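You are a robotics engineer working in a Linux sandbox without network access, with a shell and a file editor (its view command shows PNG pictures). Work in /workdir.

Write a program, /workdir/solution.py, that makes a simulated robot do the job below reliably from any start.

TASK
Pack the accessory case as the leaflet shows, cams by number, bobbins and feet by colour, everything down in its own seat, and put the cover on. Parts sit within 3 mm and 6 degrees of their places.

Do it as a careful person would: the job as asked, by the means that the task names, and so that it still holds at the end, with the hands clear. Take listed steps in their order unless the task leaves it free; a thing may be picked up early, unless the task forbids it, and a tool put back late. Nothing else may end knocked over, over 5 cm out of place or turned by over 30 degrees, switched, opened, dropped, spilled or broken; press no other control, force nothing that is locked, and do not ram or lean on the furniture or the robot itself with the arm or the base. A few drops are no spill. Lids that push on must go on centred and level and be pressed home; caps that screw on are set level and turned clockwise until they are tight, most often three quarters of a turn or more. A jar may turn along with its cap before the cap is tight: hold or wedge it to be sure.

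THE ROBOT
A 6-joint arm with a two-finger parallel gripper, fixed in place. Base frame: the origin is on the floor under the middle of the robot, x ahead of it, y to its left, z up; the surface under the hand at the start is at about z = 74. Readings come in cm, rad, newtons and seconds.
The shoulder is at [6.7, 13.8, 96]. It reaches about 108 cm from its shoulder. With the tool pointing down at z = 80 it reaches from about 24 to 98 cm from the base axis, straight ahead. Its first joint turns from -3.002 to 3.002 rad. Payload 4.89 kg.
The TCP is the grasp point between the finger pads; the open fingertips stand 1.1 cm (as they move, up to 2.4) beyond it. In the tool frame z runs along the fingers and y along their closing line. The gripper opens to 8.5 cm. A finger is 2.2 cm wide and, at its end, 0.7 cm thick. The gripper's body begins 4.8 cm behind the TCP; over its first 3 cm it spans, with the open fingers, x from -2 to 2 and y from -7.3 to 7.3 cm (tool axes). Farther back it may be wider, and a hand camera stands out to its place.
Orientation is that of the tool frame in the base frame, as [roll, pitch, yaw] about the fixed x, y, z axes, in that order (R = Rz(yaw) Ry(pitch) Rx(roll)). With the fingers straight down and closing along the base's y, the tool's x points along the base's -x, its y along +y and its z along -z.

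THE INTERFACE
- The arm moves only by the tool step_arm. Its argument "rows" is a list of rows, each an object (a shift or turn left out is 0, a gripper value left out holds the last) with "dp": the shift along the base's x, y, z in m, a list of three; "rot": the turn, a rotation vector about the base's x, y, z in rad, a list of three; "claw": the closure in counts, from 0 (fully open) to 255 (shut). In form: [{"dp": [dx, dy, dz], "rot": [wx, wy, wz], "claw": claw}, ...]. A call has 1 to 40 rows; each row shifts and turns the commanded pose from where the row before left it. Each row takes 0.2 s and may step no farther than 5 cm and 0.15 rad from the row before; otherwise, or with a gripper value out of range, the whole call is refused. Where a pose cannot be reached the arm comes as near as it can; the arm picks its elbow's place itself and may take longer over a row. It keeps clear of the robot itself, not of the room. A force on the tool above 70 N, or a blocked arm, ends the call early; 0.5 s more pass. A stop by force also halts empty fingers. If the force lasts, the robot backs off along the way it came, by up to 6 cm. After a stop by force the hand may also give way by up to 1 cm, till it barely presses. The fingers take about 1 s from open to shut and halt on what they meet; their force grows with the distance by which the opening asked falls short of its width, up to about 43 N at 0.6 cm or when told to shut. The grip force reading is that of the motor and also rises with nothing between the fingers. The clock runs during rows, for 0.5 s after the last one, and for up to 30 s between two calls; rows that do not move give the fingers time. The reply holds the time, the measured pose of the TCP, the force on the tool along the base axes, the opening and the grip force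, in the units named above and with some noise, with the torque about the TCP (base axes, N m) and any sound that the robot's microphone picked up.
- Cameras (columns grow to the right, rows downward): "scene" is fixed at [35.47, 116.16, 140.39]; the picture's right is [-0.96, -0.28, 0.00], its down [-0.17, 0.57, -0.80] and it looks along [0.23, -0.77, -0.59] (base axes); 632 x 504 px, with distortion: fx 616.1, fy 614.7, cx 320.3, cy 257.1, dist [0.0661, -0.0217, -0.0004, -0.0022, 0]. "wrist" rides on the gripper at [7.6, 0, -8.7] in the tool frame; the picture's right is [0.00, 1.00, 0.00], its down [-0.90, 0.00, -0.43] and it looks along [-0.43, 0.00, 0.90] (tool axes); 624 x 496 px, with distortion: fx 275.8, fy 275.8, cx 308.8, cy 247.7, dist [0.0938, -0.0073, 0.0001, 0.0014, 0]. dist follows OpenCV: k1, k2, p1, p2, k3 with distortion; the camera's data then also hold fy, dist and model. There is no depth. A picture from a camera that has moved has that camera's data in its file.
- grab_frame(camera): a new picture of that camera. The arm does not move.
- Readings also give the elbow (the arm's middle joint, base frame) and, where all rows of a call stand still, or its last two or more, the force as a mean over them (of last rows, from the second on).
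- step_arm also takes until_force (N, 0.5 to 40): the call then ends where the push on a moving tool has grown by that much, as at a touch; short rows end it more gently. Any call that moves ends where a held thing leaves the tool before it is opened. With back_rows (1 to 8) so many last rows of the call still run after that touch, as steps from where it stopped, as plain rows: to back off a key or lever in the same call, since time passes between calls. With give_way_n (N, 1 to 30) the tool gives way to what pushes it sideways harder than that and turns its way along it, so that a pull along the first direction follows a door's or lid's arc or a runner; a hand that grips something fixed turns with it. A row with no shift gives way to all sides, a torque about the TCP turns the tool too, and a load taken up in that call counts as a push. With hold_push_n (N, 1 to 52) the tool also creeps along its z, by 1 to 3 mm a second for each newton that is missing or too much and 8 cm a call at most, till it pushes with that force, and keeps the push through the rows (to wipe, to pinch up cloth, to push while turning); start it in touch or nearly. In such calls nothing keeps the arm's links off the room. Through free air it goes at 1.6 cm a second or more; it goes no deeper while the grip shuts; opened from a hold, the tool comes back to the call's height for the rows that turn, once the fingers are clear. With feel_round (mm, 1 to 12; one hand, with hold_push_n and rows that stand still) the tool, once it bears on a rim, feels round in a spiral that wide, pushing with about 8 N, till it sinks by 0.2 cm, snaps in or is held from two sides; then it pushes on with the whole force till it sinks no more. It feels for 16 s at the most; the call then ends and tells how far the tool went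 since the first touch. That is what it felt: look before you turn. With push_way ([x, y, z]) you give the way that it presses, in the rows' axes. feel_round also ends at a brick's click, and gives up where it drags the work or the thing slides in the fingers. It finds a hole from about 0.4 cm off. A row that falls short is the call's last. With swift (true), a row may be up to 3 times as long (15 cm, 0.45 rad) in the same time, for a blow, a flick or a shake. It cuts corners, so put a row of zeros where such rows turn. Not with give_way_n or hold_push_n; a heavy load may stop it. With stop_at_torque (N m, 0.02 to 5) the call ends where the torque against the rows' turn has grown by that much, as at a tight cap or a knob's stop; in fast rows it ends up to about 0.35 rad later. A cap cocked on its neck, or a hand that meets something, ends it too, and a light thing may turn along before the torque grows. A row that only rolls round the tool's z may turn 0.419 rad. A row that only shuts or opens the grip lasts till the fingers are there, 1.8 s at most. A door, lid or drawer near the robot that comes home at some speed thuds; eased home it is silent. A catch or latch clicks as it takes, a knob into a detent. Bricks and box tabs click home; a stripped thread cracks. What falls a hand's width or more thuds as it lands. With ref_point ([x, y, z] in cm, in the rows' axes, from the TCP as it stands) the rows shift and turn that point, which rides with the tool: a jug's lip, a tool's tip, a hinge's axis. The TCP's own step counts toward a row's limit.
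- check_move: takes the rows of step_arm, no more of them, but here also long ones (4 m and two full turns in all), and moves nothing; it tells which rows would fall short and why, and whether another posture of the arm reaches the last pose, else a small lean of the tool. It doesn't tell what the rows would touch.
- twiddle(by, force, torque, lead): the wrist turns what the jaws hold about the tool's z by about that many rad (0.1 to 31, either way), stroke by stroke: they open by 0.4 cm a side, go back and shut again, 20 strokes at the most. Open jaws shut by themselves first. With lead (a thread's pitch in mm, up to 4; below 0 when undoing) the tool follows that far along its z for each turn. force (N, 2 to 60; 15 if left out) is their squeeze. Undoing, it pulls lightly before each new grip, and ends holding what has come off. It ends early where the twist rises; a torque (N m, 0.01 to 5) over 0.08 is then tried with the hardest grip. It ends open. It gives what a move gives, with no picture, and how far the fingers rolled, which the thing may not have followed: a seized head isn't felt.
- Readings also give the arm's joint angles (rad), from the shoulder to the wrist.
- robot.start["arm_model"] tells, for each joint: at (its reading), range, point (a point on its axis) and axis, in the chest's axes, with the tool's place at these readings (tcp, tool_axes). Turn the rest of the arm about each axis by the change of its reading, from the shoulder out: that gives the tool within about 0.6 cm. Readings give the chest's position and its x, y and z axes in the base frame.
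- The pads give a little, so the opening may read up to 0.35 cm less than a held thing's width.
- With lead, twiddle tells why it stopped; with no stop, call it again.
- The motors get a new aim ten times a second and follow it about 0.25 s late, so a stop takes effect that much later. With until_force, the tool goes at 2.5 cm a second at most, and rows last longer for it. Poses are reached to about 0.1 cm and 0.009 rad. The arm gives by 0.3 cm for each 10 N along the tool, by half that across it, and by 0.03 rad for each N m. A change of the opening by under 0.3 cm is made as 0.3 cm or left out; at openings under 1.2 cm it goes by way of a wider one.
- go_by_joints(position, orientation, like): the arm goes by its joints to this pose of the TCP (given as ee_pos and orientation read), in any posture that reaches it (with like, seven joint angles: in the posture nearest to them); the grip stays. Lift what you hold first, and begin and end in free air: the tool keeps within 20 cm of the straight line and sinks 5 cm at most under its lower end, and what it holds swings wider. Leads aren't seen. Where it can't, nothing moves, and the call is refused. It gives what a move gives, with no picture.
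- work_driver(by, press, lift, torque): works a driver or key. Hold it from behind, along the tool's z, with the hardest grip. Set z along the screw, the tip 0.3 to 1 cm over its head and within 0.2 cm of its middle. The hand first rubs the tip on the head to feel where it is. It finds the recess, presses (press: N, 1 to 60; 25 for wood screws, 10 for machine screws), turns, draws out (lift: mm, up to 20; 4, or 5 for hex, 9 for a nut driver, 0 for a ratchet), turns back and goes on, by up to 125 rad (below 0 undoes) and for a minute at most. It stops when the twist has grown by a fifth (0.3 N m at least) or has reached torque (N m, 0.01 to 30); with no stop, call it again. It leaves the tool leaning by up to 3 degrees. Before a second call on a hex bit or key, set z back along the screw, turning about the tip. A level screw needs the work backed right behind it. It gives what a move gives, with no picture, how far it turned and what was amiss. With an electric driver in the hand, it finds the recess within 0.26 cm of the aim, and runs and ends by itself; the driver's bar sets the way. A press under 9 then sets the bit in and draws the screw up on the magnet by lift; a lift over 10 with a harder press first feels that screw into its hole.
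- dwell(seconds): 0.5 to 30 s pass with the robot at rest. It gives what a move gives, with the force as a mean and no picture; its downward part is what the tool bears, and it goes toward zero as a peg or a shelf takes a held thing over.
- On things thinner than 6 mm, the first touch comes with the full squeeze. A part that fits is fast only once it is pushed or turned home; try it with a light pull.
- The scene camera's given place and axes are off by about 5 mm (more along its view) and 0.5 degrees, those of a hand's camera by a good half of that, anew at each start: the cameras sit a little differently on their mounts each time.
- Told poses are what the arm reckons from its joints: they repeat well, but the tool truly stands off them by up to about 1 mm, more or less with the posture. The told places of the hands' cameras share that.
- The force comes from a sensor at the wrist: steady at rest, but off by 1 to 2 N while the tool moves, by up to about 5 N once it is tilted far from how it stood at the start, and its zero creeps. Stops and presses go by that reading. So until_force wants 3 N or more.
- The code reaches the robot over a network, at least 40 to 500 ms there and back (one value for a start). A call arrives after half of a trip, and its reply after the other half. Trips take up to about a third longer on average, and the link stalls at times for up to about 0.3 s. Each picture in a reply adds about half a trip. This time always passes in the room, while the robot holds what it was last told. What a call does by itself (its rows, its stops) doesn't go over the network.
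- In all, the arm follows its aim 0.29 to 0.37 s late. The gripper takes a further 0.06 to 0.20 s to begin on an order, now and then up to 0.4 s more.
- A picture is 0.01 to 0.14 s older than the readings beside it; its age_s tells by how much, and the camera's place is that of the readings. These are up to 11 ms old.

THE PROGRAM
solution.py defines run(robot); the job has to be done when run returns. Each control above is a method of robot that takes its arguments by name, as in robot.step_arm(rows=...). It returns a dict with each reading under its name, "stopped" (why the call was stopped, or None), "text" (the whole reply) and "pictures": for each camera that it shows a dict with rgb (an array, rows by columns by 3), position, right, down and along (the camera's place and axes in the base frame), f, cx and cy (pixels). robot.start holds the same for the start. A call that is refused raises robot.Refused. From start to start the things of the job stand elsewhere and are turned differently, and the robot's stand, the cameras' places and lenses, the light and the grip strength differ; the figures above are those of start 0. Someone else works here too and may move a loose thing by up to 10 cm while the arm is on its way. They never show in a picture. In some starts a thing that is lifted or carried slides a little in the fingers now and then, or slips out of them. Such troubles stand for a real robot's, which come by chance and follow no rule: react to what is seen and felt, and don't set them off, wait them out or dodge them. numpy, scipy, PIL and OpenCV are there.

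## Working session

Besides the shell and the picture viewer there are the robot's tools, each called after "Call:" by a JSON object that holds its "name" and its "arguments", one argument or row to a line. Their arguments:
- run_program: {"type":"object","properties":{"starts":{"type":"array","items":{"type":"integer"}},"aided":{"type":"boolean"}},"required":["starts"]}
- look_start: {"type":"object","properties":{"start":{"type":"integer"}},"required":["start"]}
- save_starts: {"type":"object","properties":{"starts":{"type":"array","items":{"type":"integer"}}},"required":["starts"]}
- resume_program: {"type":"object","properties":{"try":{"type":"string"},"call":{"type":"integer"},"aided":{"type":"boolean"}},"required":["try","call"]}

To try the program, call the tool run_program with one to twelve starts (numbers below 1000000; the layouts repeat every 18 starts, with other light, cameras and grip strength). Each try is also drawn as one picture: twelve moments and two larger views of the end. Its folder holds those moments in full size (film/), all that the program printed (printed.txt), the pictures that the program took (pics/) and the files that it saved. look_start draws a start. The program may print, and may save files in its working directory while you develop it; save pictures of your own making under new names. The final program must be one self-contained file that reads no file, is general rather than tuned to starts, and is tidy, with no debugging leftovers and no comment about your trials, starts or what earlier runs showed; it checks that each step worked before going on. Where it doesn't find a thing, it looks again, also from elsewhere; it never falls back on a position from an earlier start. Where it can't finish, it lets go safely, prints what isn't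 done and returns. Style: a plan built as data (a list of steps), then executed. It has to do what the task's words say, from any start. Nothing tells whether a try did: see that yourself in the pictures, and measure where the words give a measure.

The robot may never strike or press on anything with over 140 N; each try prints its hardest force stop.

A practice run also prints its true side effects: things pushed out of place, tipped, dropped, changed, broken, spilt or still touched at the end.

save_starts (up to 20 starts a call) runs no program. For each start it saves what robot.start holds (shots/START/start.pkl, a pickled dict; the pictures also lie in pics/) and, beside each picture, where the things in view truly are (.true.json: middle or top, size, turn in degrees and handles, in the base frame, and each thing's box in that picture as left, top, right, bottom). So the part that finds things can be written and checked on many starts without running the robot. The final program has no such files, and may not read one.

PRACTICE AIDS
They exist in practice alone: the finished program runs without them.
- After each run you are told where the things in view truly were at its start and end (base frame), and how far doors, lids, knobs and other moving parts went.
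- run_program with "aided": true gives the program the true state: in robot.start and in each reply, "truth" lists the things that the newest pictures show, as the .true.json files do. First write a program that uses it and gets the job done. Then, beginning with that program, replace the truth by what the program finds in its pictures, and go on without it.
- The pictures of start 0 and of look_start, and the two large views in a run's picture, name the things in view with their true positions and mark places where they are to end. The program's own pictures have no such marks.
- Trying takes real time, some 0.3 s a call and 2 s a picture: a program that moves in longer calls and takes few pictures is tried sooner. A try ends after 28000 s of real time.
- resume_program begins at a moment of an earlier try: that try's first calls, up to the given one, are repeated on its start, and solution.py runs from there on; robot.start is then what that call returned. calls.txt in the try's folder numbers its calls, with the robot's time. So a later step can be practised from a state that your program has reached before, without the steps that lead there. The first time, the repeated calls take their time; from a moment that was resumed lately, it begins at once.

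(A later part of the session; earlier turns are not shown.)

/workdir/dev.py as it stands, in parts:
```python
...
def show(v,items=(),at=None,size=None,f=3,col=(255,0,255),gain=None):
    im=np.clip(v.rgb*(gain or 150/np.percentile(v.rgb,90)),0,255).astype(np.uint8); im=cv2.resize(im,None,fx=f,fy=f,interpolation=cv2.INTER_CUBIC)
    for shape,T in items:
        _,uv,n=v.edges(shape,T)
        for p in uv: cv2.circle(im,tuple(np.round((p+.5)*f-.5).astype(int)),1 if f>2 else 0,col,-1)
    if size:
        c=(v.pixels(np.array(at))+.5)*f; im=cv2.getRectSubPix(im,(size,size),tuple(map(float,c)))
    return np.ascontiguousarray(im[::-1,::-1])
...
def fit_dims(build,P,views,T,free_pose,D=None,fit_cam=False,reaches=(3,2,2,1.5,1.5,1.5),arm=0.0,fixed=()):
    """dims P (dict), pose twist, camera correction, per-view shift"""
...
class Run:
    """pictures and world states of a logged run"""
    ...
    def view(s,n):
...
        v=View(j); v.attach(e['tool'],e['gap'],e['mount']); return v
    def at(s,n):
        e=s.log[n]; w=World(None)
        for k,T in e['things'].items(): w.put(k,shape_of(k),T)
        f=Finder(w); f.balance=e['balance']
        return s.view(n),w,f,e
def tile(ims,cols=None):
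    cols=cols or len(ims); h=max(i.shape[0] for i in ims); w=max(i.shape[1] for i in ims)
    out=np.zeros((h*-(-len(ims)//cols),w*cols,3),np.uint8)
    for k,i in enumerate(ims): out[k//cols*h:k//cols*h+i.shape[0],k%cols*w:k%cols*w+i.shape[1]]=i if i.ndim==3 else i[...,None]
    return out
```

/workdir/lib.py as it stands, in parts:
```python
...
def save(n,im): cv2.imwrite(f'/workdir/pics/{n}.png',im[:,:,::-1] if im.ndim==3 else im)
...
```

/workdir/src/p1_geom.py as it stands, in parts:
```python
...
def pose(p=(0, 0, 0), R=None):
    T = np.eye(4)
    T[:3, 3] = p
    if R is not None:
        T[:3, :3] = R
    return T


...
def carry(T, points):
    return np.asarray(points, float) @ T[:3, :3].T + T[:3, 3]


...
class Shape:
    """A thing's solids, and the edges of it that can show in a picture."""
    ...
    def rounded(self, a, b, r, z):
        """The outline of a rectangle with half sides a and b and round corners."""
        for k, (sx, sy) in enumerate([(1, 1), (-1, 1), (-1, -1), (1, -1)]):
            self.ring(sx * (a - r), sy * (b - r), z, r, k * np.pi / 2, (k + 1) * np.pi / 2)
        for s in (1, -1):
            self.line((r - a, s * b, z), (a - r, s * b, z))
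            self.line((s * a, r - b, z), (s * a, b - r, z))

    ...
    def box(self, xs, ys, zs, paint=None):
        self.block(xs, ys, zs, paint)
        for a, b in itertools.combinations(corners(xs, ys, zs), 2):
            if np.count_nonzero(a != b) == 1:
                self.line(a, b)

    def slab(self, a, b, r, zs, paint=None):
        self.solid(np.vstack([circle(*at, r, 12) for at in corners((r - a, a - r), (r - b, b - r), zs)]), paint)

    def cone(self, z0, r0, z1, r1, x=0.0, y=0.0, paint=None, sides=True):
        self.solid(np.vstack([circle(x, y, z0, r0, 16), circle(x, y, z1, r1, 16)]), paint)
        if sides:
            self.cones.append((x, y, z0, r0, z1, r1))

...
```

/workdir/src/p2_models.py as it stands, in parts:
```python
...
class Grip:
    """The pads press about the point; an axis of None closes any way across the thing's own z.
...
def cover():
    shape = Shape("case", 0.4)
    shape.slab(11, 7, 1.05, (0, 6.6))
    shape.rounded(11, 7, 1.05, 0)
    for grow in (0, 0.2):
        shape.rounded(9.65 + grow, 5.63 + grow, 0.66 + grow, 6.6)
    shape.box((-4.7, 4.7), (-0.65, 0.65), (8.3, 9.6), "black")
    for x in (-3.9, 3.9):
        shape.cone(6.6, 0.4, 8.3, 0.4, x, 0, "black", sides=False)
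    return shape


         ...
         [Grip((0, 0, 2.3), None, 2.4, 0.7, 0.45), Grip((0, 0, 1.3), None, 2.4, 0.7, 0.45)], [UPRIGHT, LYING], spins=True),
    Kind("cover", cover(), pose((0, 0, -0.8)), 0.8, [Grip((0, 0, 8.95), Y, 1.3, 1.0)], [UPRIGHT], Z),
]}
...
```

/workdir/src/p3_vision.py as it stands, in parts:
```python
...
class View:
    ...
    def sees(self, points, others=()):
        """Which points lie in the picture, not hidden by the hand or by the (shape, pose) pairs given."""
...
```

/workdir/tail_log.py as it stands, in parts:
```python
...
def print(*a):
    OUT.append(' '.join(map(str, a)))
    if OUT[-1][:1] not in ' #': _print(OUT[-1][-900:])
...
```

```bash
cd /workdir && cat src/p9_packer.py tail_z.py tail_log.py tail_a.py tail_b.py
```

```text
# ------------------------------------------------------------------------------------- the packer

def gripped(kind, tool, T, hold):
    """The pose that a thing at T takes when the pads have centred it and turned its faces to theirs."""
    relative = inv(tool) @ T
    middle = carry(relative, kind.shape.middle)
    middle[1] = carry(hold, kind.shape.middle)[1]
    R = turn(Y * rotvec(relative[:3, :3] @ hold[:3, :3].T)[1]) @ hold[:3, :3]
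    return tool @ pose(middle - R @ kind.shape.middle, R)


class Packer(Scout):
    """Does the steps of the plan. cover_place is where the cover stood, in the board's frame."""

    TRIES = 7
    OFFSETS = 0.11 * np.array([0 * X, 0 * X, X, -X, Y, -Y, 2 * X, -2 * X])
    PRESS = 22

    def __init__(self, robot):
        super().__init__(robot)
        self.planner = Planner(self.world)
        self.cover_place = None

    def rise(self):
        self.arm.move(self.world.hover(self.arm.aim, self.arm.gap, self.load), 1.5)

    def in_seat(self, kind):
        """Whether a thing is known to be at its place, all the way down and the right way round."""
        if kind.name in self.doubts:
            return False
        for T in kind.twins(inv(self.world.pose("tray")) @ self.world.pose(kind.name)):
            above = (carry(T, kind.shape.vertices) - carry(kind.seat, kind.shape.vertices))[:, 2]
            if norm((T - kind.seat)[:2, 3]) < 0.28 and abs(above).max() < 0.27 and (kind.spins or abs(heading(T)) < 0.08):
                return True
        return False

    def doubt(self, kind):
        if kind.name in self.world.things:
            self.doubts[kind.name] = carry(self.world.pose(kind.name), kind.shape.middle)

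    def holds(self, grip):
        return self.arm.gap > max(0, grip.width - grip.squeeze) + 0.15

    def pick(self, kind, transfer):
        """Take a thing; a picture before and after the fingers close tells that it is there and how it is held."""
        T, grip = self.world.pose(kind.name), transfer.grip
        self.arm.fingers(transfer.opening)
        self.travel(self.world.hover(T @ transfer.approach, transfer.opening))
        view = self.look()
        self.watch_cover(view)
        seen, share = self.finder.track(kind, [view], T)
        apart, angle = kind.difference(seen, T)
        if share < Finder.SEEN or apart > 0.6 or angle > 0.25:
            raise Trouble("it is not where it was")
        self.world.put(kind.name, kind.shape, seen)
        tool = seen @ transfer.approach
        self.arm.move(shifted(tool, Z * (self.arm.aim - tool)[2, 3]))
        self.arm.feel(tool, 6)
        if self.arm.tool[2, 3] - tool[2, 3] > 0.3:
            self.planner.failed[kind.name].append(transfer.approach)
            raise Trouble("the hand met something on its way down")
        self.arm.fingers(grip.width - grip.squeeze)
        view = self.look()
        expected = gripped(kind, view.tool, tool @ transfer.hold, transfer.hold)
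        held, share = self.finder.track(kind, [view], expected, (4, 3, 2, 1.5), FIXED)
        if share < Finder.LIKELY or not self.holds(grip) or abs(self.arm.gap - grip.width + 0.15) > 0.4:
            self.planner.failed[kind.name].append(transfer.approach)
            self.arm.fingers(transfer.opening)
            raise Trouble("the fingers did not get it")
        self.load = (kind.shape, inv(view.tool) @ held)
        self.world.drop(kind.name)
        self.arm.feel(shifted(self.arm.aim, Z * 1.0), 12)
        if kind.stand and abs(seen[2, 3] - self.world.pose("board")[2, 3] - kind.stand) < 0.1 and seen[2, 2] > 0.99:
            self.world.put(f"{kind.name}'s stand", STAND, seen)

    def follow_load(self, kind, grip, view):
        """Check in a picture that the thing is still held, and note how it has slid. Returns whether it has."""
        hold = self.load[1]
        pivot, down = carry(hold, grip.point), -view.tool[2, :3]

        def slid(x):
            return pose(pivot + x[0] * X + x[1] * Y + x[2] * down, turn(x[3:])) @ shifted(hold, -pivot)

        sighting = Sighting(view, kind.shape, lambda x: (view.camera, view.tool @ slid(x)))
        big = kind.name == "cover"
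        spread = [0.3, 0.2, 0.4, 0.02, 0.15, 0.02] if big else [0.03, 0.03, 0.5, FIXED, 0.2, FIXED]
        _, still, _ = fit_edges([sighting], [0.03, 0.03] + [FIXED] * 4, (2, 1.5))
        fits = [fit_edges([sighting], spread, (8, 6) * big + (4, 3, 2, 1.5), (0, 0, drop, 0, tilt, 0))
                for drop in (0, 0.3, 0.6, 0.9) for tilt in (0, 0.15, -0.15)]
        x, share, _ = max(fits, key=lambda fit: fit[1] - 0.05 * norm(fit[0]))
        if share < Finder.SEEN or not self.holds(grip):
            raise Trouble("it has slipped in the fingers")
        has_slid = share > still + 0.06 and (x[2] > 0.1 or abs(x[4]) > 0.075)
        if has_slid or big:
            self.load = (kind.shape, slid(x))
        return has_slid

    def lower(self, kind, tool):
        """Lower the held thing by touch till the tool has this pose. Returns how far above that it stopped."""
        above = shifted(tool, Z * (kind.entry + 0.35))
        self.arm.move(shifted(tool, Z * max(kind.entry + 0.35, (self.arm.aim - tool)[2, 3])))
        if not self.arm.feel(above, 6):
            self.arm.settle(above)
            self.arm.feel(shifted(self.arm.aim, -Z * (kind.entry + 0.6)), 7, 0.15)
        return self.arm.tool[2, 3] - tool[2, 3]

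    def release(self, kind, grip, T):
        """Let go of the thing, which should now be at T, and take the hand off it."""
        self.arm.fingers(max(grip.width, self.arm.gap) + Planner.RELEASE)
        self.load = None
        self.world.put(kind.name, kind.shape, T)
        self.doubt(kind)
        self.arm.feel(shifted(self.arm.aim, Z * 1.5), 12)
        self.rise()

    def insert(self, kind, transfer):
        """Put the held part into its seat; where it comes to stand on the rim, lift it and aim anew."""
        has_slid = False
        for offset in self.OFFSETS:
            view = self.look()
            has_slid |= self.follow_load(kind, transfer.grip, view)
            self.follow_tray([view])
            goal = self.world.pose("tray") @ transfer.goal
            tool = goal @ inv(self.load[1])
            if norm((tool - self.arm.aim)[:2, 3]) > 1.5:
                self.travel(self.world.hover(tool, self.arm.gap, self.load))
                continue
            short = self.lower(kind, shifted(tool, tool[:3, :3] @ offset * (1, 1, 0)))
            if short < np.clip(kind.entry - 0.5, 0.2, 1.0):
                break
            self.arm.move(shifted(self.arm.aim, Z * max(0.5, kind.entry + 0.7 - short)), 0.4)
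        else:
            self.planner.failed[kind.name].append(transfer.approach)
            raise Trouble("it does not go into its seat")
        self.release(kind, transfer.grip, goal)
        view = self.look()
        self.watch_cover(view)
        self.follow_tray([view])
        seen, share = self.finder.track(kind, [view], self.world.pose(kind.name), (4, 3, 2, 1.5))
        if share > Finder.SEEN and short < 0.13 and not has_slid:
            self.world.put(kind.name, kind.shape, seen)
            del self.doubts[kind.name]
            if not self.in_seat(kind):
                self.doubt(kind)

    def cap(self, kind, transfer):
        """Put the held cover on and press it home. It hides the tray, which is therefore looked at from beside it."""
        for offset in self.OFFSETS:
            tray = self.world.pose("tray")
            tool = tray @ transfer.goal @ inv(self.load[1])
            if not offset.any():
                self.travel(self.world.hover(shifted(tool, -20 * tray[:3, 1]), self.arm.gap, self.load))
                self.follow_tray([self.look()], unless_within=0.3)
                tool = self.world.pose("tray") @ transfer.goal @ inv(self.load[1])
                self.travel(self.world.hover(tool, self.arm.gap, self.load))
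            self.follow_load(kind, transfer.grip, self.look())
            goal = self.world.pose("tray") @ transfer.goal
            tool = shifted(goal @ inv(self.load[1]), goal[:3, :3] @ offset)
            short = self.lower(kind, tool)
            if short < 0.35:
                self.arm.feel(shifted(self.arm.aim, -Z * 1.3), self.PRESS, 0.12)
                return self.release(kind, transfer.grip, goal)
            self.arm.move(shifted(self.arm.aim, Z * max(0.5, kind.entry + 0.7 - short)), 0.4)
        raise Trouble("it does not go onto the tray")

    def set_down(self, kind, grip, goal):
        """Lower the held thing by touch to a pose on the board."""
        self.travel(self.world.hover(goal @ inv(self.load[1]), self.arm.gap, self.load))
        self.arm.feel(shifted(goal @ inv(self.load[1]), -Z * 0.4), 4)
        self.release(kind, grip, goal)

    def recover(self, kind, grip):
        """After a trouble: set down what is still held, take the hand up, and doubt where the thing is."""
        self.doubt(kind)
        if self.load is not None:
            board = self.world.pose("board")
            self.doubts[kind.name] = np.r_[self.arm.tool[:2, 3], board[2, 3] + 1]
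            self.arm.call([{}])
            T = inv(board) @ self.arm.aim @ self.load[1]
            T = shifted(T, -carry(T, kind.shape.middle) * (1, 1, 0) - Z * carry(T, kind.shape.vertices)[:, 2].min())
            goals = [self.cover_place] if kind.name == "cover" else [shifted(T, spot) for spot in self.free_spots(kind)]
            for goal in goals:
                if self.load is not None and self.holds(grip):
                    with contextlib.suppress(Trouble):
                        self.set_down(kind, grip, board @ goal)
            if self.load is not None and self.holds(grip):
                self.arm.feel(shifted(self.arm.aim, Z * (board[2, 3] - BOARD_HEIGHT - self.arm.aim[2, 3])), 4)
                self.release(kind, grip, self.arm.tool @ self.load[1])
            self.load = None
        self.rise()

    def bring(self, kind, goals):
        """Take a thing to the first of the goals that a grip allows."""
        transfer = self.planner.plan(kind, list(goals))
        try:
            self.pick(kind, transfer)
            goal = self.world.pose(transfer.onto) @ transfer.goal
            if transfer.onto == "board":
                self.set_down(kind, transfer.grip, goal)
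            elif kind.name == "cover":
                self.cap(kind, transfer)
            else:
                self.travel(self.world.hover(goal @ inv(self.load[1]), self.arm.gap, self.load))
                self.insert(kind, transfer)
        except Trouble as trouble:
            print(f"{kind.name}: {trouble}")
            self.recover(kind, transfer.grip)
        self.seek(kind)

    def pack(self, name):
        """Bring one part to its seat, in as many goes as it takes."""
        kind = KINDS[name]
        self.seek(kind)
        for _ in range(self.TRIES):
            if not self.in_seat(kind):
                self.seek(KINDS["cover"])
                self.bring(kind, self.planner.goals(kind, self.free_spots(kind)))
        if not self.in_seat(kind):
            raise Trouble("it would not go to its seat")

    def check_parts(self):
        """Look at the packed tray from three sides, and pack anew what is not down in its seat."""
        for rounds_left in (2, 1, 0):
            views = self.look_at_tray(22, [(0.6, 0.5), (2.5, 0.5), (1.57, 0.1)])
            self.follow_tray(views)
            for kind in [KINDS[name] for name in PARTS if self.in_seat(KINDS[name])]:
                T, share = self.finder.gauge(kind, views, self.world.pose(kind.name))
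                if share > Finder.SEEN:
                    self.world.put(kind.name, kind.shape, T)
                if share <= Finder.SEEN or not self.in_seat(kind):
                    self.doubt(kind)
                    with contextlib.suppress(Trouble):
                        self.seek(kind)
            missing = [name for name in PARTS if not self.in_seat(KINDS[name])]
            if not missing:
                return
            for name in missing * (rounds_left > 0):
                with contextlib.suppress(Trouble):
                    self.pack(name)
        raise Trouble("not in its seat: " + ", ".join(missing))

    def close(self):
        """Put the cover on; after a failed go, put it aside and check the parts again."""
        cover = KINDS["cover"]
        self.seek(cover)
        self.cover_place = inv(self.world.pose("board")) @ self.world.pose("cover")
        for _ in range(self.TRIES):
            if self.world.over_tray(self.world.pose("cover")[:3, 3], 6):
                self.bring(cover, [(self.cover_place, "board", 0.6, [0])])
                if not self.world.over_tray(self.world.pose("cover")[:3, 3], 6):
                    self.check_parts()
            else:
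                self.bring(cover, [(cover.seat, "tray", 0.6, [0])])
            if self.in_seat(cover):
                return
        raise Trouble("it would not go on")


# --------------------------------------------------------------------------------------- the plan

@dataclass
class Step:
    """needed: nothing after this step can be done without it."""
    title: str
    action: callable
    arguments: tuple = ()
    needed: bool = False


PLAN = [
    Step("find the case", Packer.find_case, needed=True),
    Step("find the parts", Packer.find_parts),
    *[Step(f"pack the {name}", Packer.pack, (name,)) for name in PARTS],
    Step("check the parts", Packer.check_parts, needed=True),
    Step("put the cover on", Packer.close),
]


def run(robot):
    packer = Packer(robot)
    for step in PLAN:
        try:
            step.action(packer, *step.arguments)
        except Trouble as trouble:
            print(f"Could not {step.title}: {trouble}")
            if step.needed:
                break
    left = [name for name, kind in KINDS.items() if not packer.in_seat(kind)]
    print("Not done: " + ", ".join(left) if left else "The case is packed and its cover is on.")


# DEV
import pickle, time, traceback
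np.set_printoptions(precision=2, suppress=True, linewidth=200)
LOG, CALLS = [], []
_print, OUT = print, []
def print(*a):
    OUT.append(' '.join(map(str, a)))
    if OUT[-1][:1] not in ' #': _print(OUT[-1][-900:])
class Spy:
    def __init__(s, robot):
        s.r = robot; s.start = robot.start; s.Refused = robot.Refused; s.n = 0; s.pics = 0; s.t = 0
    def __getattr__(s, name):
        f = getattr(s.r, name)
        def g(**kw):
            r = f(**kw); s.n += 1
            if name == 'grab_frame': s.pics += 1; return r
            s.t = r['time']
            m = ' '.join(map(str, ('      call', s.n, len(kw.get('rows', ())), {k: v for k, v in kw.items() if k != 'rows'}, 't%.0f' % r['time'], np.array(r['ee_pos']), 'F', np.array(r['contact_force']), 'M', np.array(r['wrist_torque']), 'gap', r['finger_gap'], r['gripper_force'], r['stopped'], r.get('sound', ''))))
            CALLS.append(m)
            if r.get('stopped') and 'until_force' not in kw or r.get('sound'): print(m)
            return r
        return g
def trace(cls, name, show):
    f = getattr(cls, name)
    def g(self, *a, **k):
        t = time.process_time(); r = f(self, *a, **k); m = show(self, a, r)
        if m: print('   ', name, m, '[%d %.1fs]' % (SPY.n, time.process_time() - t))
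        return r
    setattr(cls, name, g)
def before(cls, name, show):
    f = getattr(cls, name)
    def g(self, *a, **k):
        print(show(self, a)); return f(self, *a, **k)
    setattr(cls, name, g)
def ps(k, T): return '%s yaw %.1f tilt %.0f' % (carry(T, k.shape.middle), np.degrees(heading(T)), np.degrees(np.arccos(np.clip(T[2, 2], -1, 1))))
_look = Scout.look
def look(self):
    v = _look(self)
    LOG.append(dict(n=SPY.n, tool=v.tool, gap=v.gap, mount=self.mount, load=None if self.load is None else self.load[1], things={k: T for k, (_, T) in self.world.things.items()}, balance=self.finder.balance, doubts=dict(self.doubts)))
    return v
Scout.look = look
for _n in ('pack', 'check_parts', 'close'): before(Packer, _n, lambda s, a, _n=_n: '# %s %s t%.0f [%d]' % (_n, ' '.join(a), SPY.t, SPY.n))
trace(Finder, 'search', lambda s, a, r: '%s %.2f %s %s' % (a[0].name, r[1], '' if r[0] is None else ps(a[0], r[0]), 'anyhow' if len(a) > 3 else ''))
trace(Finder, 'track', lambda s, a, r: '%s %.2f moved %s %.1f' % (a[0].name, r[1], (r[0] - a[2])[:2, 3], np.degrees(rotvec(inv(a[2]) @ r[0])[2])))
trace(Finder, 'gauge', lambda s, a, r: '%s %.2f off %s %s' % (a[0].name, r[1], (inv(s.world.pose('tray')) @ r[0] - a[0].seat)[:3, 3], np.degrees(rotvec(inv(s.world.pose('tray')) @ r[0]))))
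trace(Scout, 'inspect', lambda s, a, r: '%s %s %s' % (a[0].name, a[1], r and ps(a[0], s.world.pose(a[0].name))))
trace(Scout, 'find_cover', lambda s, a, r: '%s' % (r and ps(KINDS['cover'], s.world.pose('cover'))))
trace(Planner, 'plan', lambda s, a, r: '%s onto %s open %.2f grip %s lean %.0f/%.0f skew %.0f' % (a[0].name, r.onto, r.opening, carry(r.hold, r.grip.point), *[np.degrees(angle_between((P @ inv(r.hold))[:3, 2], -Z)) for P in (s.world.pose(a[0].name), s.world.pose(r.onto) @ r.goal)], np.degrees(norm(rotvec(r.approach @ r.hold)))))
trace(Arm, 'feel', lambda s, a, r: r and 'stop %.2f short, F %s M %s' % ((s.tool - a[0])[2, 3], np.array(s.reading['contact_force']), np.array(s.reading['wrist_torque'])))
trace(Packer, 'lower', lambda s, a, r: 'short %.2f miss %s F %s' % (r, (s.arm.tool - a[1])[:2, 3], np.array(s.arm.reading['contact_force'])))
trace(Arm, 'fingers', lambda s, a, r: s.reading['gripper_force'] > 5 and 'asked %.2f gap %.2f force %.0f F %s' % (a[0], s.gap, s.reading['gripper_force'], np.array(s.reading['contact_force'])))
_fit, FITS = fit_edges, []
def fit_edges(sightings, spread, reaches, x=None):
    r = _fit(sightings, spread, reaches, x); FITS.append(r); del FITS[:-13]
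    if len(spread) == 12: print('    calibration', r[0], '%.2f' % r[1])
    return r
def _held(s, a, r):
    x, share, n = max(FITS[1:], key=lambda fit: fit[1] - 0.05 * norm(fit[0]))
    return '%s still %.2f free %.2f n%d %s' % ('SLID' if r else '', FITS[0][1], share, n, x.round(3))
trace(Packer, 'follow_load', _held)
_big = fit_big
def fit_big(shape, T, views, others, **k):
    r = _big(shape, T, views, others, **k)
    if shape is TRAY or not k.get('near') or r[2] > 80 and r[1] < .4:
        print('    big', 'tray' if shape is TRAY else 'board' if shape is BOARD else 'cover', '%.2f n%d moved %s %.2f [%d]' % (r[1], r[2], (r[0] - T)[:3, 3], np.degrees(rotvec(inv(T) @ r[0])[2]), SPY.n))
    return r
def spied(robot, job):
    global SPY
    SPY = Spy(robot)
    try: job(SPY)
    except Exception: print(traceback.format_exc())
    finally:
        pickle.dump(LOG, open('log.pkl', 'wb')); print('calls', SPY.n, 'pics', SPY.pics, 'cpu %.0f' % time.process_time())
        open('trace.txt', 'w').write('\n'.join(OUT) + '\n'); open('steps.txt', 'w').write('\n'.join(CALLS) + '\n')
_run = run
def run(robot): spied(robot, _run)
def job(robot):
    p = Packer(robot); p.find_case(); p.find_parts(); p.close(); print('seated', p.in_seat(KINDS['cover']))
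def run(robot): spied(robot, job)
```

```bash
cd /workdir && cat dev.py && ls runs | tail -5 && ls runs/015_start5 && grep -n -A12 '# close' runs/015_start5/trace.txt | head -30
```

```text
import sys,time,pickle,glob
sys.path.insert(0,'/workdir')
for _f in sorted(glob.glob('/workdir/src/p*.py')): exec(compile(open(_f).read(),_f,'exec'))
import lib,truth
np.set_printoptions(precision=2,suppress=True,linewidth=170)
def told(c): 
    U,_,Vt=np.linalg.svd(np.c_[c['right'],c['down'],c['along']]); return pose(c['position'],U@Vt)
def grid_of(s):
    g=np.array([t['centre'] for t in truth.things(s%18) if t['name'] in('stitch cam','wound bobbin')]); return (g.min(0)+g.max(0))/2
def show(v,items=(),at=None,size=None,f=3,col=(255,0,255),gain=None):
    im=np.clip(v.rgb*(gain or 150/np.percentile(v.rgb,90)),0,255).astype(np.uint8); im=cv2.resize(im,None,fx=f,fy=f,interpolation=cv2.INTER_CUBIC)
    for shape,T in items:
        _,uv,n=v.edges(shape,T)
        for p in uv: cv2.circle(im,tuple(np.round((p+.5)*f-.5).astype(int)),1 if f>2 else 0,col,-1)
    if size:
        c=(v.pixels(np.array(at))+.5)*f; im=cv2.getRectSubPix(im,(size,size),tuple(map(float,c)))
    return np.ascontiguousarray(im[::-1,::-1])
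def logged(path):
    told_mount,log,t0,t1=pickle.load(open(path,'rb'))
    vs=[]
    for e in log:
        v=View(e[0]); v.attach(v.camera@inv(told_mount),e[1],told_mount); v.tag=e[3] if len(e)>3 else None; v.read=e[2]; vs.append(v)
    return told_mount,vs,t0,t1
def fit_dims(build,P,views,T,free_pose,D=None,fit_cam=False,reaches=(3,2,2,1.5,1.5,1.5),arm=0.0,fixed=()):
    """dims P (dict), pose twist, camera correction, per-view shift"""
    keys=[k for k in P if k not in fixed]; nk=len(keys); nv=len(views)
    x=np.r_[[P[k] for k in keys],np.zeros(12+3*nv)]; x0=x.copy()
    sp=np.r_[np.full(nk,.3),np.where(free_pose,1.,1e-6),np.r_[[.4]*3,[.01]*3] if fit_cam else np.full(6,1e-6),np.full(3*nv,max(arm,1e-6))]
    cams=[v.camera.copy() for v in views]
    def rel(x,i): return inv(pose(x[nk+12+3*i:nk+15+3*i])@cams[i]@twist(x[nk+6:nk+12]))@T@twist(x[nk:nk+6])
    def allpts(shape,eye):
        h=shape.hides; shape.hides=lambda p,e,g:np.zeros(len(p),bool); r=shape.edges(eye); shape.hides=h; return r
    for reach in reaches:
        mk=lambda x:build({**P,**dict(zip(keys,x[:nk]))})
        S=mk(x); Ss=[mk(x+1e-4*np.eye(len(x))[j]) for j in range(nk)]
        J=[];M=[];W=[]
        for i,v in enumerate(views):
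            H=rel(x,i); eye=inv(H)[:3,3]; p,t=allpts(S,eye)
            ok=~S.hides(p,eye,-.012)&v.sees(carry(v.camera@H,p))
            uv=v.lens(carry(H,p[ok])); al=v.lens(carry(H,p[ok]+.05*t[ok]))-uv; n=unit(al)[:,::-1]*(1,-1)
            m,c=v.nearest_edges(uv,n,reach); Ji=np.zeros((len(uv),len(x)))
            for j in range(len(x)):
                if j<nk:
                    q=allpts(Ss[j],eye)[0]
                    if len(q)!=len(p): continue
                    u2=v.lens(carry(H,q[ok]))
                else: u2=v.lens(carry(rel(x+1e-4*np.eye(len(x))[j],i),p[ok]))
                Ji[:,j]=((u2-uv)*n).sum(1)/1e-4
            J.append(Ji);M.append(m);W.append(c)
        J=np.vstack(J);M=np.concatenate(M);W=np.concatenate(W);d=np.zeros(len(x))
        for _ in range(6):
            w=W/(1+((M-J@d)/(.4*reach))**2)**2
            d=np.linalg.solve(J.T*w@J+np.diag(sp**-2),J.T*w@M-(x-x0)/sp**2)
        x=x+d; r=M-J@d
    print('n',len(r),'med',np.median(abs(r)).round(3),'share',(W*np.exp(-(r/1.3)**2)).mean().round(3))
    return {**P,**{k:round(float(a),3) for k,a in zip(keys,x[:nk])}},T@twist(x[nk:nk+6]),x[nk+6:nk+12],x[nk+12:].reshape(-1,3)

def calibrated(path,s):
    M,vs,t0,t1=logged(path); g=grid_of(s)
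    T=pose(g+(0,23.5,.6),turn(-Z*np.pi/2))
    x,sh,n=fit_edges([Sighting(v,TRAY,lambda x,v=v:(v.camera@twist(x[6:]),T@twist(x))) for v in vs[6:11]],[1,1,.5,1e-6,1e-6,.1,.4,.4,.4,.01,.01,.01],[8,6,4,3,2,2,1.5])
    T=T@twist(x)
    for v in vs: v.attach(v.tool,v.gap,M@twist(x[6:]))
    return T,vs,t0+t1
GRID={'cam 1':(6.5,0),'cam 2':(0,7),'cam 3':(0,-7),'cam 4':(-6.5,0),'cam 5':(6.5,7),'black bobbin':(-6.5,-7),'pink bobbin':(-6.5,7),'teal bobbin':(6.5,-7),'orange bobbin':(0,0)}
NAMES={'zigzag foot':'grey foot','roller foot':'brass foot','glide foot':'white foot','race brush':'brush','waxed thread reel':'reel','oiler':'oiler','needle tube':'needle tube','accessory case cover':'cover'}
def true_places(s):
    g=grid_of(s); out={k:dict(centre=g+(*v,0),yaw=-90,tilt=0) for k,v in GRID.items()}
    for t in truth.things(s%18):
        if t['name'] in NAMES: out[NAMES[t['name']]]=t
    return out
def staged(path,s):
    T,vs,tr=calibrated(path,s); g=grid_of(s); off=T[:3,3]-g-(0,23.5,.6)
    w=World(None); w.put('tray',TRAY,T); B=T@pose((0,5.5,-1.6),turn(Z*np.pi/2)); w.put('board',BOARD,B)
    for name,(shape,at) in FURNITURE.items(): w.put(name,shape,B@pose((*at,-1.2)))
    w.put('cover',KINDS['cover'].shape,T@pose((-26.5,7,-1.6)))
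    f=Finder(w); f.set_balance(vs[6:11])
    return f,w,vs,off

import json,os
def shape_of(n): return STAND if 'stand' in n else TRAY if n=='tray' else BOARD if n=='board' else FURNITURE[n][0] if n in FURNITURE else KINDS[n].shape
class Run:
    """pictures and world states of a logged run"""
    def __init__(s,name):
        s.dir=[d for d in sorted(glob.glob('/workdir/runs/*')) if os.path.basename(d).startswith(name)][-1]
        s.log={e['n']:e for e in pickle.load(open(s.dir+'/log.pkl','rb'))}
        files=sorted(glob.glob(s.dir+'/pics/*_wrist.png'),key=lambda f:int(os.path.basename(f).split('_')[0]))
        s.files=dict(zip(s.log,files[len(files)-len(s.log):]))
    def view(s,n):
        e=s.log[n]; j=json.load(open(s.files[n][:-3]+'json')); j=j.get('camera',j) if isinstance(j.get('camera'),dict) else j
        j['rgb']=cv2.imread(s.files[n])[:,:,::-1]
        v=View(j); v.attach(e['tool'],e['gap'],e['mount']); return v
    def at(s,n):
        e=s.log[n]; w=World(None)
        for k,T in e['things'].items(): w.put(k,shape_of(k),T)
        f=Finder(w); f.balance=e['balance']
        return s.view(n),w,f,e
def tile(ims,cols=None):
    cols=cols or len(ims); h=max(i.shape[0] for i in ims); w=max(i.shape[1] for i in ims)
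    out=np.zeros((h*-(-len(ims)//cols),w*cols,3),np.uint8)
    for k,i in enumerate(ims): out[k//cols*h:k//cols*h+i.shape[0],k%cols*w:k%cols*w+i.shape[1]]=i if i.ndim==3 else i[...,None]
    return out
013_start5
014_start5
015_start2
015_start5
015_start9
calls.txt
film
film.png
log.pkl
pics
printed.txt
solution.py
steps.txt
trace.txt
26:# close  t43 [24]
27-    plan cover onto tray open 2.70 grip [0.   0.   1.38] lean 15/15 skew 0 [24 0.2s]
28-    track cover 0.73 moved [ 0.   -0.02] 0.0 [27 0.0s]
29-    fingers asked 0.30 gap 1.59 force 26 F [-1.4  0.3  0.5] [30 0.0s]
30-    track cover 0.62 moved [0.01 0.  ] 0.0 [31 0.0s]
31-cover: the fingers did not get it
32-    big cover 0.80 n862 moved [-0.34  0.48  0.  ] -4.30 [38]
33-    find_cover [71.51 65.45 80.06] yaw 90.2 tilt 0 [38 0.7s]
34-    plan cover onto tray open 2.70 grip [0.   0.   1.38] lean 15/15 skew 0 [38 0.1s]
35-    track cover 0.70 moved [ 0.04 -0.02] 0.0 [41 0.0s]
36-    fingers asked 0.30 gap 1.59 force 26 F [-1.1  0.4  0.4] [44 0.0s]
37-    track cover 0.65 moved [-0.01  0.01] 0.0 [45 0.0s]
38-cover: the fingers did not get it
```

```bash
cd /workdir && cat > t_cov.py <<'E'
from dev import *
r=Run('015_start5')
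ns=list(r.log); print(ns)
def build(P):
    s=Shape("case",0.4)
    s.slab(11,7,1.05,(0,P['h']))
    s.rounded(11,7,1.05,0)
    for g in (0,.2): s.rounded(P['a']+g,P['b']+g,.66+g,P['h'])
    s.box((-P['l'],P['l']),(-P['w'],P['w']),(P['z0'],P['z1']),'black')
    for x in (-3.9,3.9): s.cone(6.6,.4,8.3,.4,x,0,'black',sides=False)
    return s
v,w,f,e=r.at(27); T=w.pose('cover')
vs=[r.view(n) for n in ns if n<=38]
P=dict(h=6.6,a=9.65,b=5.63,l=4.7,w=.8,z0=8.3,z1=9.6)
vv=[x for x in vs if x.sees(carry(T,[[0,0,9]])).all() and x.gap>2]
print(len(vv))
P2,T2,_,_=fit_dims(build,P,vv,T,[1,1,0,0,0,1],reaches=(4,3,2,2,1.5,1.5))
print(P2,(T2-T)[:3,3])
lib.save('cov',tile([show(x,[(build(P2),T2)],carry(T,[0,0,8]),500,3) for x in vv[:6]],3))
E
python t_cov.py
```

```text
[2, 4, 6, 8, 10, 12, 14, 16, 20, 22, 24, 27, 31, 36, 38, 41, 45, 52, 54, 57, 61, 68, 70, 73, 77, 84, 86, 89, 93, 100, 102, 105, 109, 114, 116, 119, 123, 130, 132]
5
n 1936 med 0.5 share 0.743
{'h': 6.549, 'a': 9.678, 'b': 5.662, 'l': 4.679, 'w': 0.719, 'z0': 8.245, 'z1': 9.369} [-0.01  0.01 -0.  ]
```

View /workdir/pics/cov.png

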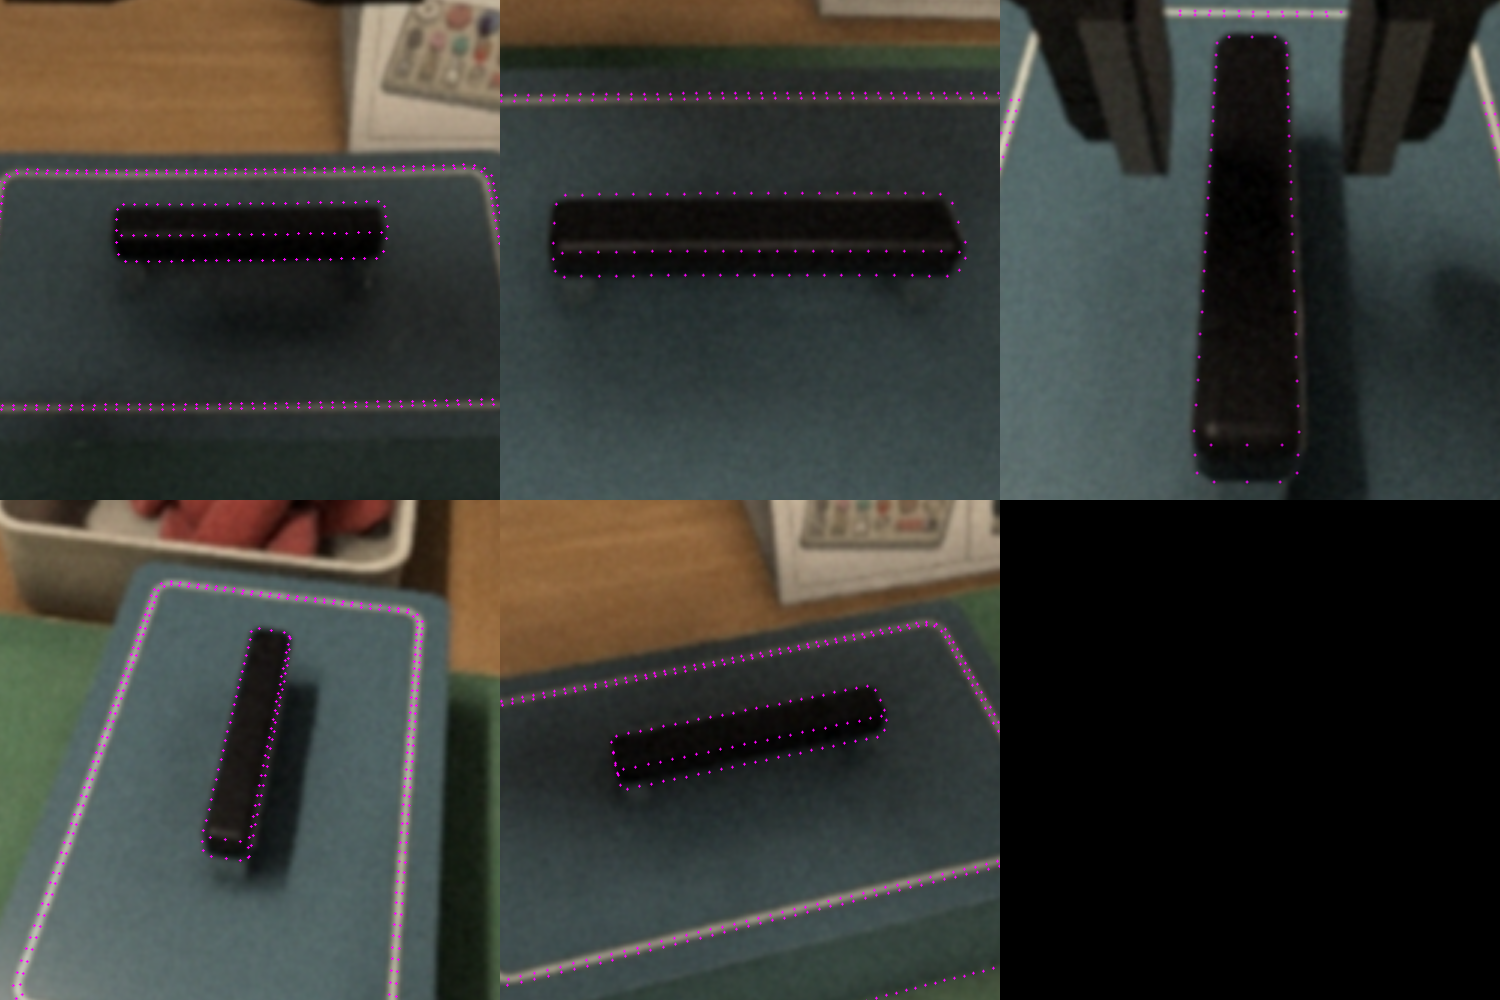

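```bash
cd /workdir && python - <<'E'
import re
p='src/p2_models.py'; s=open(p).read()
s=s.replace('shape.box((-4.7, 4.7), (-0.65, 0.65), (8.3, 9.6), "black")','shape.box((-4.68, 4.68), (-0.73, 0.73), (8.25, 9.4), "black")')
s=s.replace('Grip((0, 0, 8.95), Y, 1.3, 1.0)','Grip((0, 0, 8.8), Y, 1.6, 1.1)')
open(p,'w').write(s)
E
./mk tail_log.py tail_b.py
```

```text
(no output)
```

Call:
{"name": "run_program", "arguments": {
  "starts": [5,2,12]
}}

```text
start 5: the program ran to its end; ended at 122 s after 52 calls; force stops 0; side effects: none; picture: runs/016_start5/film.png
truly, at the start (base frame, cm): stitch cam middle [71.0, 15.5, 76.2], turned -90.0 degrees; stitch cam middle [64.5, 22.5, 76.2], turned -90.0 degrees; stitch cam middle [64.5, 8.5, 76.2], turned -90.0 degrees; stitch cam middle [58.0, 15.5, 76.2], turned -90.0 degrees; stitch cam middle [71.0, 22.5, 76.2], turned -90.0 degrees; wound bobbin middle [58.0, 8.5, 76.2], turned -90.0 degrees; wound bobbin middle [58.0, 22.5, 76.2], turned -90.0 degrees; wound bobbin middle [71.0, 8.5, 76.2], turned -90.0 degrees; wound bobbin middle [64.5, 15.5, 76.2], turned -90.0 degrees; zigzag foot middle [51.6, 53.9, 75.2], turned -70.0 degrees; roller foot middle [56.2, 69.4, 76.4], turned 89.0 degrees; glide foot middle [50.1, 34.6, 75.2], turned 41.0 degrees; waxed thread reel middle [78.7, 25.6, 77.3], turned 113.0 degrees; oiler middle [82.3, 7.1, 77.8], turned 159.0 degrees; needle tube middle [83.0, 12.5, 77.7], turned -154.0 degrees; race brush middle [57.5, 59.2, 75.9], turned 24.0 degrees
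truly, at the end (base frame, cm): stitch cam middle [71.0, 15.5, 76.2], turned -90.0 degrees; stitch cam middle [64.5, 22.5, 76.2], turned -90.0 degrees; stitch cam middle [64.5, 8.5, 76.2], turned -90.0 degrees; stitch cam middle [58.0, 15.5, 76.2], turned -90.0 degrees; stitch cam middle [71.0, 22.5, 76.2], turned -90.0 degrees; wound bobbin middle [58.0, 8.5, 76.2], turned -90.0 degrees; wound bobbin middle [58.0, 22.5, 76.2], turned -90.0 degrees; wound bobbin middle [71.0, 8.5, 76.2], turned -90.0 degrees; wound bobbin middle [64.5, 15.5, 76.2], turned -90.0 degrees; zigzag foot middle [51.6, 53.9, 75.2], turned -70.0 degrees; roller foot middle [56.3, 69.4, 76.4], turned 89.0 degrees; glide foot middle [50.1, 34.6, 75.2], turned 41.0 degrees; waxed thread reel middle [78.7, 25.6, 77.3], turned 113.0 degrees; oiler middle [82.3, 7.1, 77.8], turned 159.0 degrees; needle tube middle [83.0, 12.5, 77.7], turned -154.0 degrees; race brush middle [57.5, 59.2, 75.9], turned 24.0 degrees
seated True
calls 52 pics 17 cpu 31

start 2: the program ran to its end; ended at 1042 s after 503 calls; force stops 0; side effects: none; picture: runs/016_start2/film.png
truly, at the start (base frame, cm): stitch cam middle [66.0, 5.5, 76.2], turned -90.0 degrees; stitch cam middle [59.5, 12.5, 76.2], turned -90.0 degrees; stitch cam middle [59.5, -1.5, 76.2], turned -90.0 degrees; stitch cam middle [53.0, 5.5, 76.2], turned -90.0 degrees; stitch cam middle [66.0, 12.5, 76.2], turned -90.0 degrees; wound bobbin middle [53.0, -1.5, 76.2], turned -90.0 degrees; wound bobbin middle [53.0, 12.5, 76.2], turned -90.0 degrees; wound bobbin middle [66.0, -1.5, 76.2], turned -90.0 degrees; wound bobbin middle [59.5, 5.5, 76.2], turned -90.0 degrees; zigzag foot middle [44.6, 37.7, 75.2], turned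 8.0 degrees; roller foot middle [47.9, 25.6, 75.2], turned -137.0 degrees; glide foot middle [51.9, 65.6, 76.4], turned -143.0 degrees; waxed thread reel middle [75.4, 25.3, 77.3], turned 39.0 degrees; oiler middle [76.8, 0.0, 77.8], turned -12.0 degrees; needle tube middle [79.0, -7.2, 77.7], turned 131.0 degrees; race brush middle [44.9, 41.8, 74.7], turned 174.0 degrees
truly, at the end (base frame, cm): stitch cam middle [63.9, 37.2, 77.2], turned -90.0 degrees; stitch cam middle [63.8, 33.1, 77.2], turned -89.0 degrees; stitch cam middle [63.8, 28.9, 77.2], turned -90.0 degrees; stitch cam middle [63.9, 24.9, 77.2], turned -89.0 degrees; stitch cam middle [63.8, 20.8, 77.2], turned -90.0 degrees; wound bobbin middle [59.5, 37.6, 77.3], turned -120.0 degrees; wound bobbin middle [59.5, 34.5, 77.3], turned -15.0 degrees; wound bobbin middle [59.5, 31.4, 77.3], turned -90.0 degrees; wound bobbin middle [59.5, 28.3, 77.3], turned -90.0 degrees; zigzag foot middle [55.4, 37.6, 78.0], turned -90.0 degrees; roller foot middle [55.3, 34.3, 78.0], turned -89.0 degrees; glide foot middle [55.4, 31.0, 78.0], turned -90.0 degrees; waxed thread reel middle [59.5, 24.5, 78.9], turned 39.0 degrees; oiler middle [59.5, 20.5, 79.4], turned -12.0 degrees; needle tube middle [55.4, 27.6, 79.3], turned 131.0 degrees; race brush middle [55.2, 22.4, 77.5], turned -90.0 degrees
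Traceback (most recent call last):
  File "solution.py", line 2014, in spied
    try: job(SPY)
         ~~~^^^^^
  File "solution.py", line 2020, in job
    p = Packer(robot); p.find_case(); p.find_parts(); p.close(); print('seated', p.in_seat(KINDS['cover']))
                                                      ~~~~~~~^^
  File "solution.py", line 1977, in g
    print(show(self, a)); return f(self, *a, **k)
                                 ~^^^^^^^^^^^^^^^
  File "solution.py", line 1937, in close
    self.check_parts()
    ~~~~~~~~~~~~~~~~^^
  File "solution.py", line 1977, in g
    print(show(self, a)); return f(self, *a, **k)
                                 ~^^^^^^^^^^^^^^^
  File "solution.py", line 1926, in check_parts
    raise Trouble("not in its seat: " + ", ".join(missing))
<run_path>.Trouble: not in its seat: black bobbin

calls 503 pics 138 cpu 70

start 12: the program ran to its end; ended at 155 s after 56 calls; force stops 0; side effects: none; picture: runs/016_start12/film.png
truly, at the start (base frame, cm): stitch cam middle [86.0, 0.5, 76.2], turned -90.0 degrees; stitch cam middle [79.5, 7.5, 76.2], turned -90.0 degrees; stitch cam middle [79.5, -6.5, 76.2], turned -90.0 degrees; stitch cam middle [73.0, 0.5, 76.2], turned -90.0 degrees; stitch cam middle [86.0, 7.5, 76.2], turned -90.0 degrees; wound bobbin middle [73.0, -6.5, 76.2], turned -90.0 degrees; wound bobbin middle [73.0, 7.5, 76.2], turned -90.0 degrees; wound bobbin middle [86.0, -6.5, 76.2], turned -90.0 degrees; wound bobbin middle [79.5, 0.5, 76.2], turned -90.0 degrees; zigzag foot middle [76.3, 45.4, 76.4], turned 59.0 degrees; roller foot middle [73.0, 54.3, 76.4], turned -54.0 degrees; glide foot middle [66.5, 32.0, 75.2], turned -121.0 degrees; waxed thread reel middle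 [95.5, 20.1, 77.3], turned -136.0 degrees; oiler middle [99.1, -1.6, 77.8], turned 107.0 degrees; needle tube middle [79.3, -11.5, 77.7], turned 94.0 degrees; race brush middle [71.3, 60.2, 75.9], turned -155.0 degrees
truly, at the end (base frame, cm): stitch cam middle [86.0, 0.5, 76.2], turned -90.0 degrees; stitch cam middle [79.5, 7.5, 76.2], turned -90.0 degrees; stitch cam middle [79.5, -6.5, 76.2], turned -90.0 degrees; stitch cam middle [73.0, 0.5, 76.2], turned -90.0 degrees; stitch cam middle [86.0, 7.5, 76.2], turned -90.0 degrees; wound bobbin middle [73.0, -6.5, 76.2], turned -90.0 degrees; wound bobbin middle [73.0, 7.5, 76.2], turned -90.0 degrees; wound bobbin middle [86.0, -6.5, 76.2], turned -90.0 degrees; wound bobbin middle [79.5, 0.5, 76.2], turned -90.0 degrees; zigzag foot middle [76.3, 45.4, 76.4], turned 59.0 degrees; glide foot middle [66.5, 32.0, 75.2], turned -121.0 degrees; waxed thread reel middle [95.5, 20.1, 77.3], turned -136.0 degrees; oiler middle [99.1, -1.6, 77.8], turned 107.0 degrees; needle tube middle [79.3, -11.5, 77.7], turned 94.0 degrees; accessory case cover middle [79.5, 24.0, 80.8], turned -90.0 degrees; accessory case base middle [79.5, 24.0, 77.7], turned -90.0 degrees
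seated True
calls 56 pics 19 cpu 38
```

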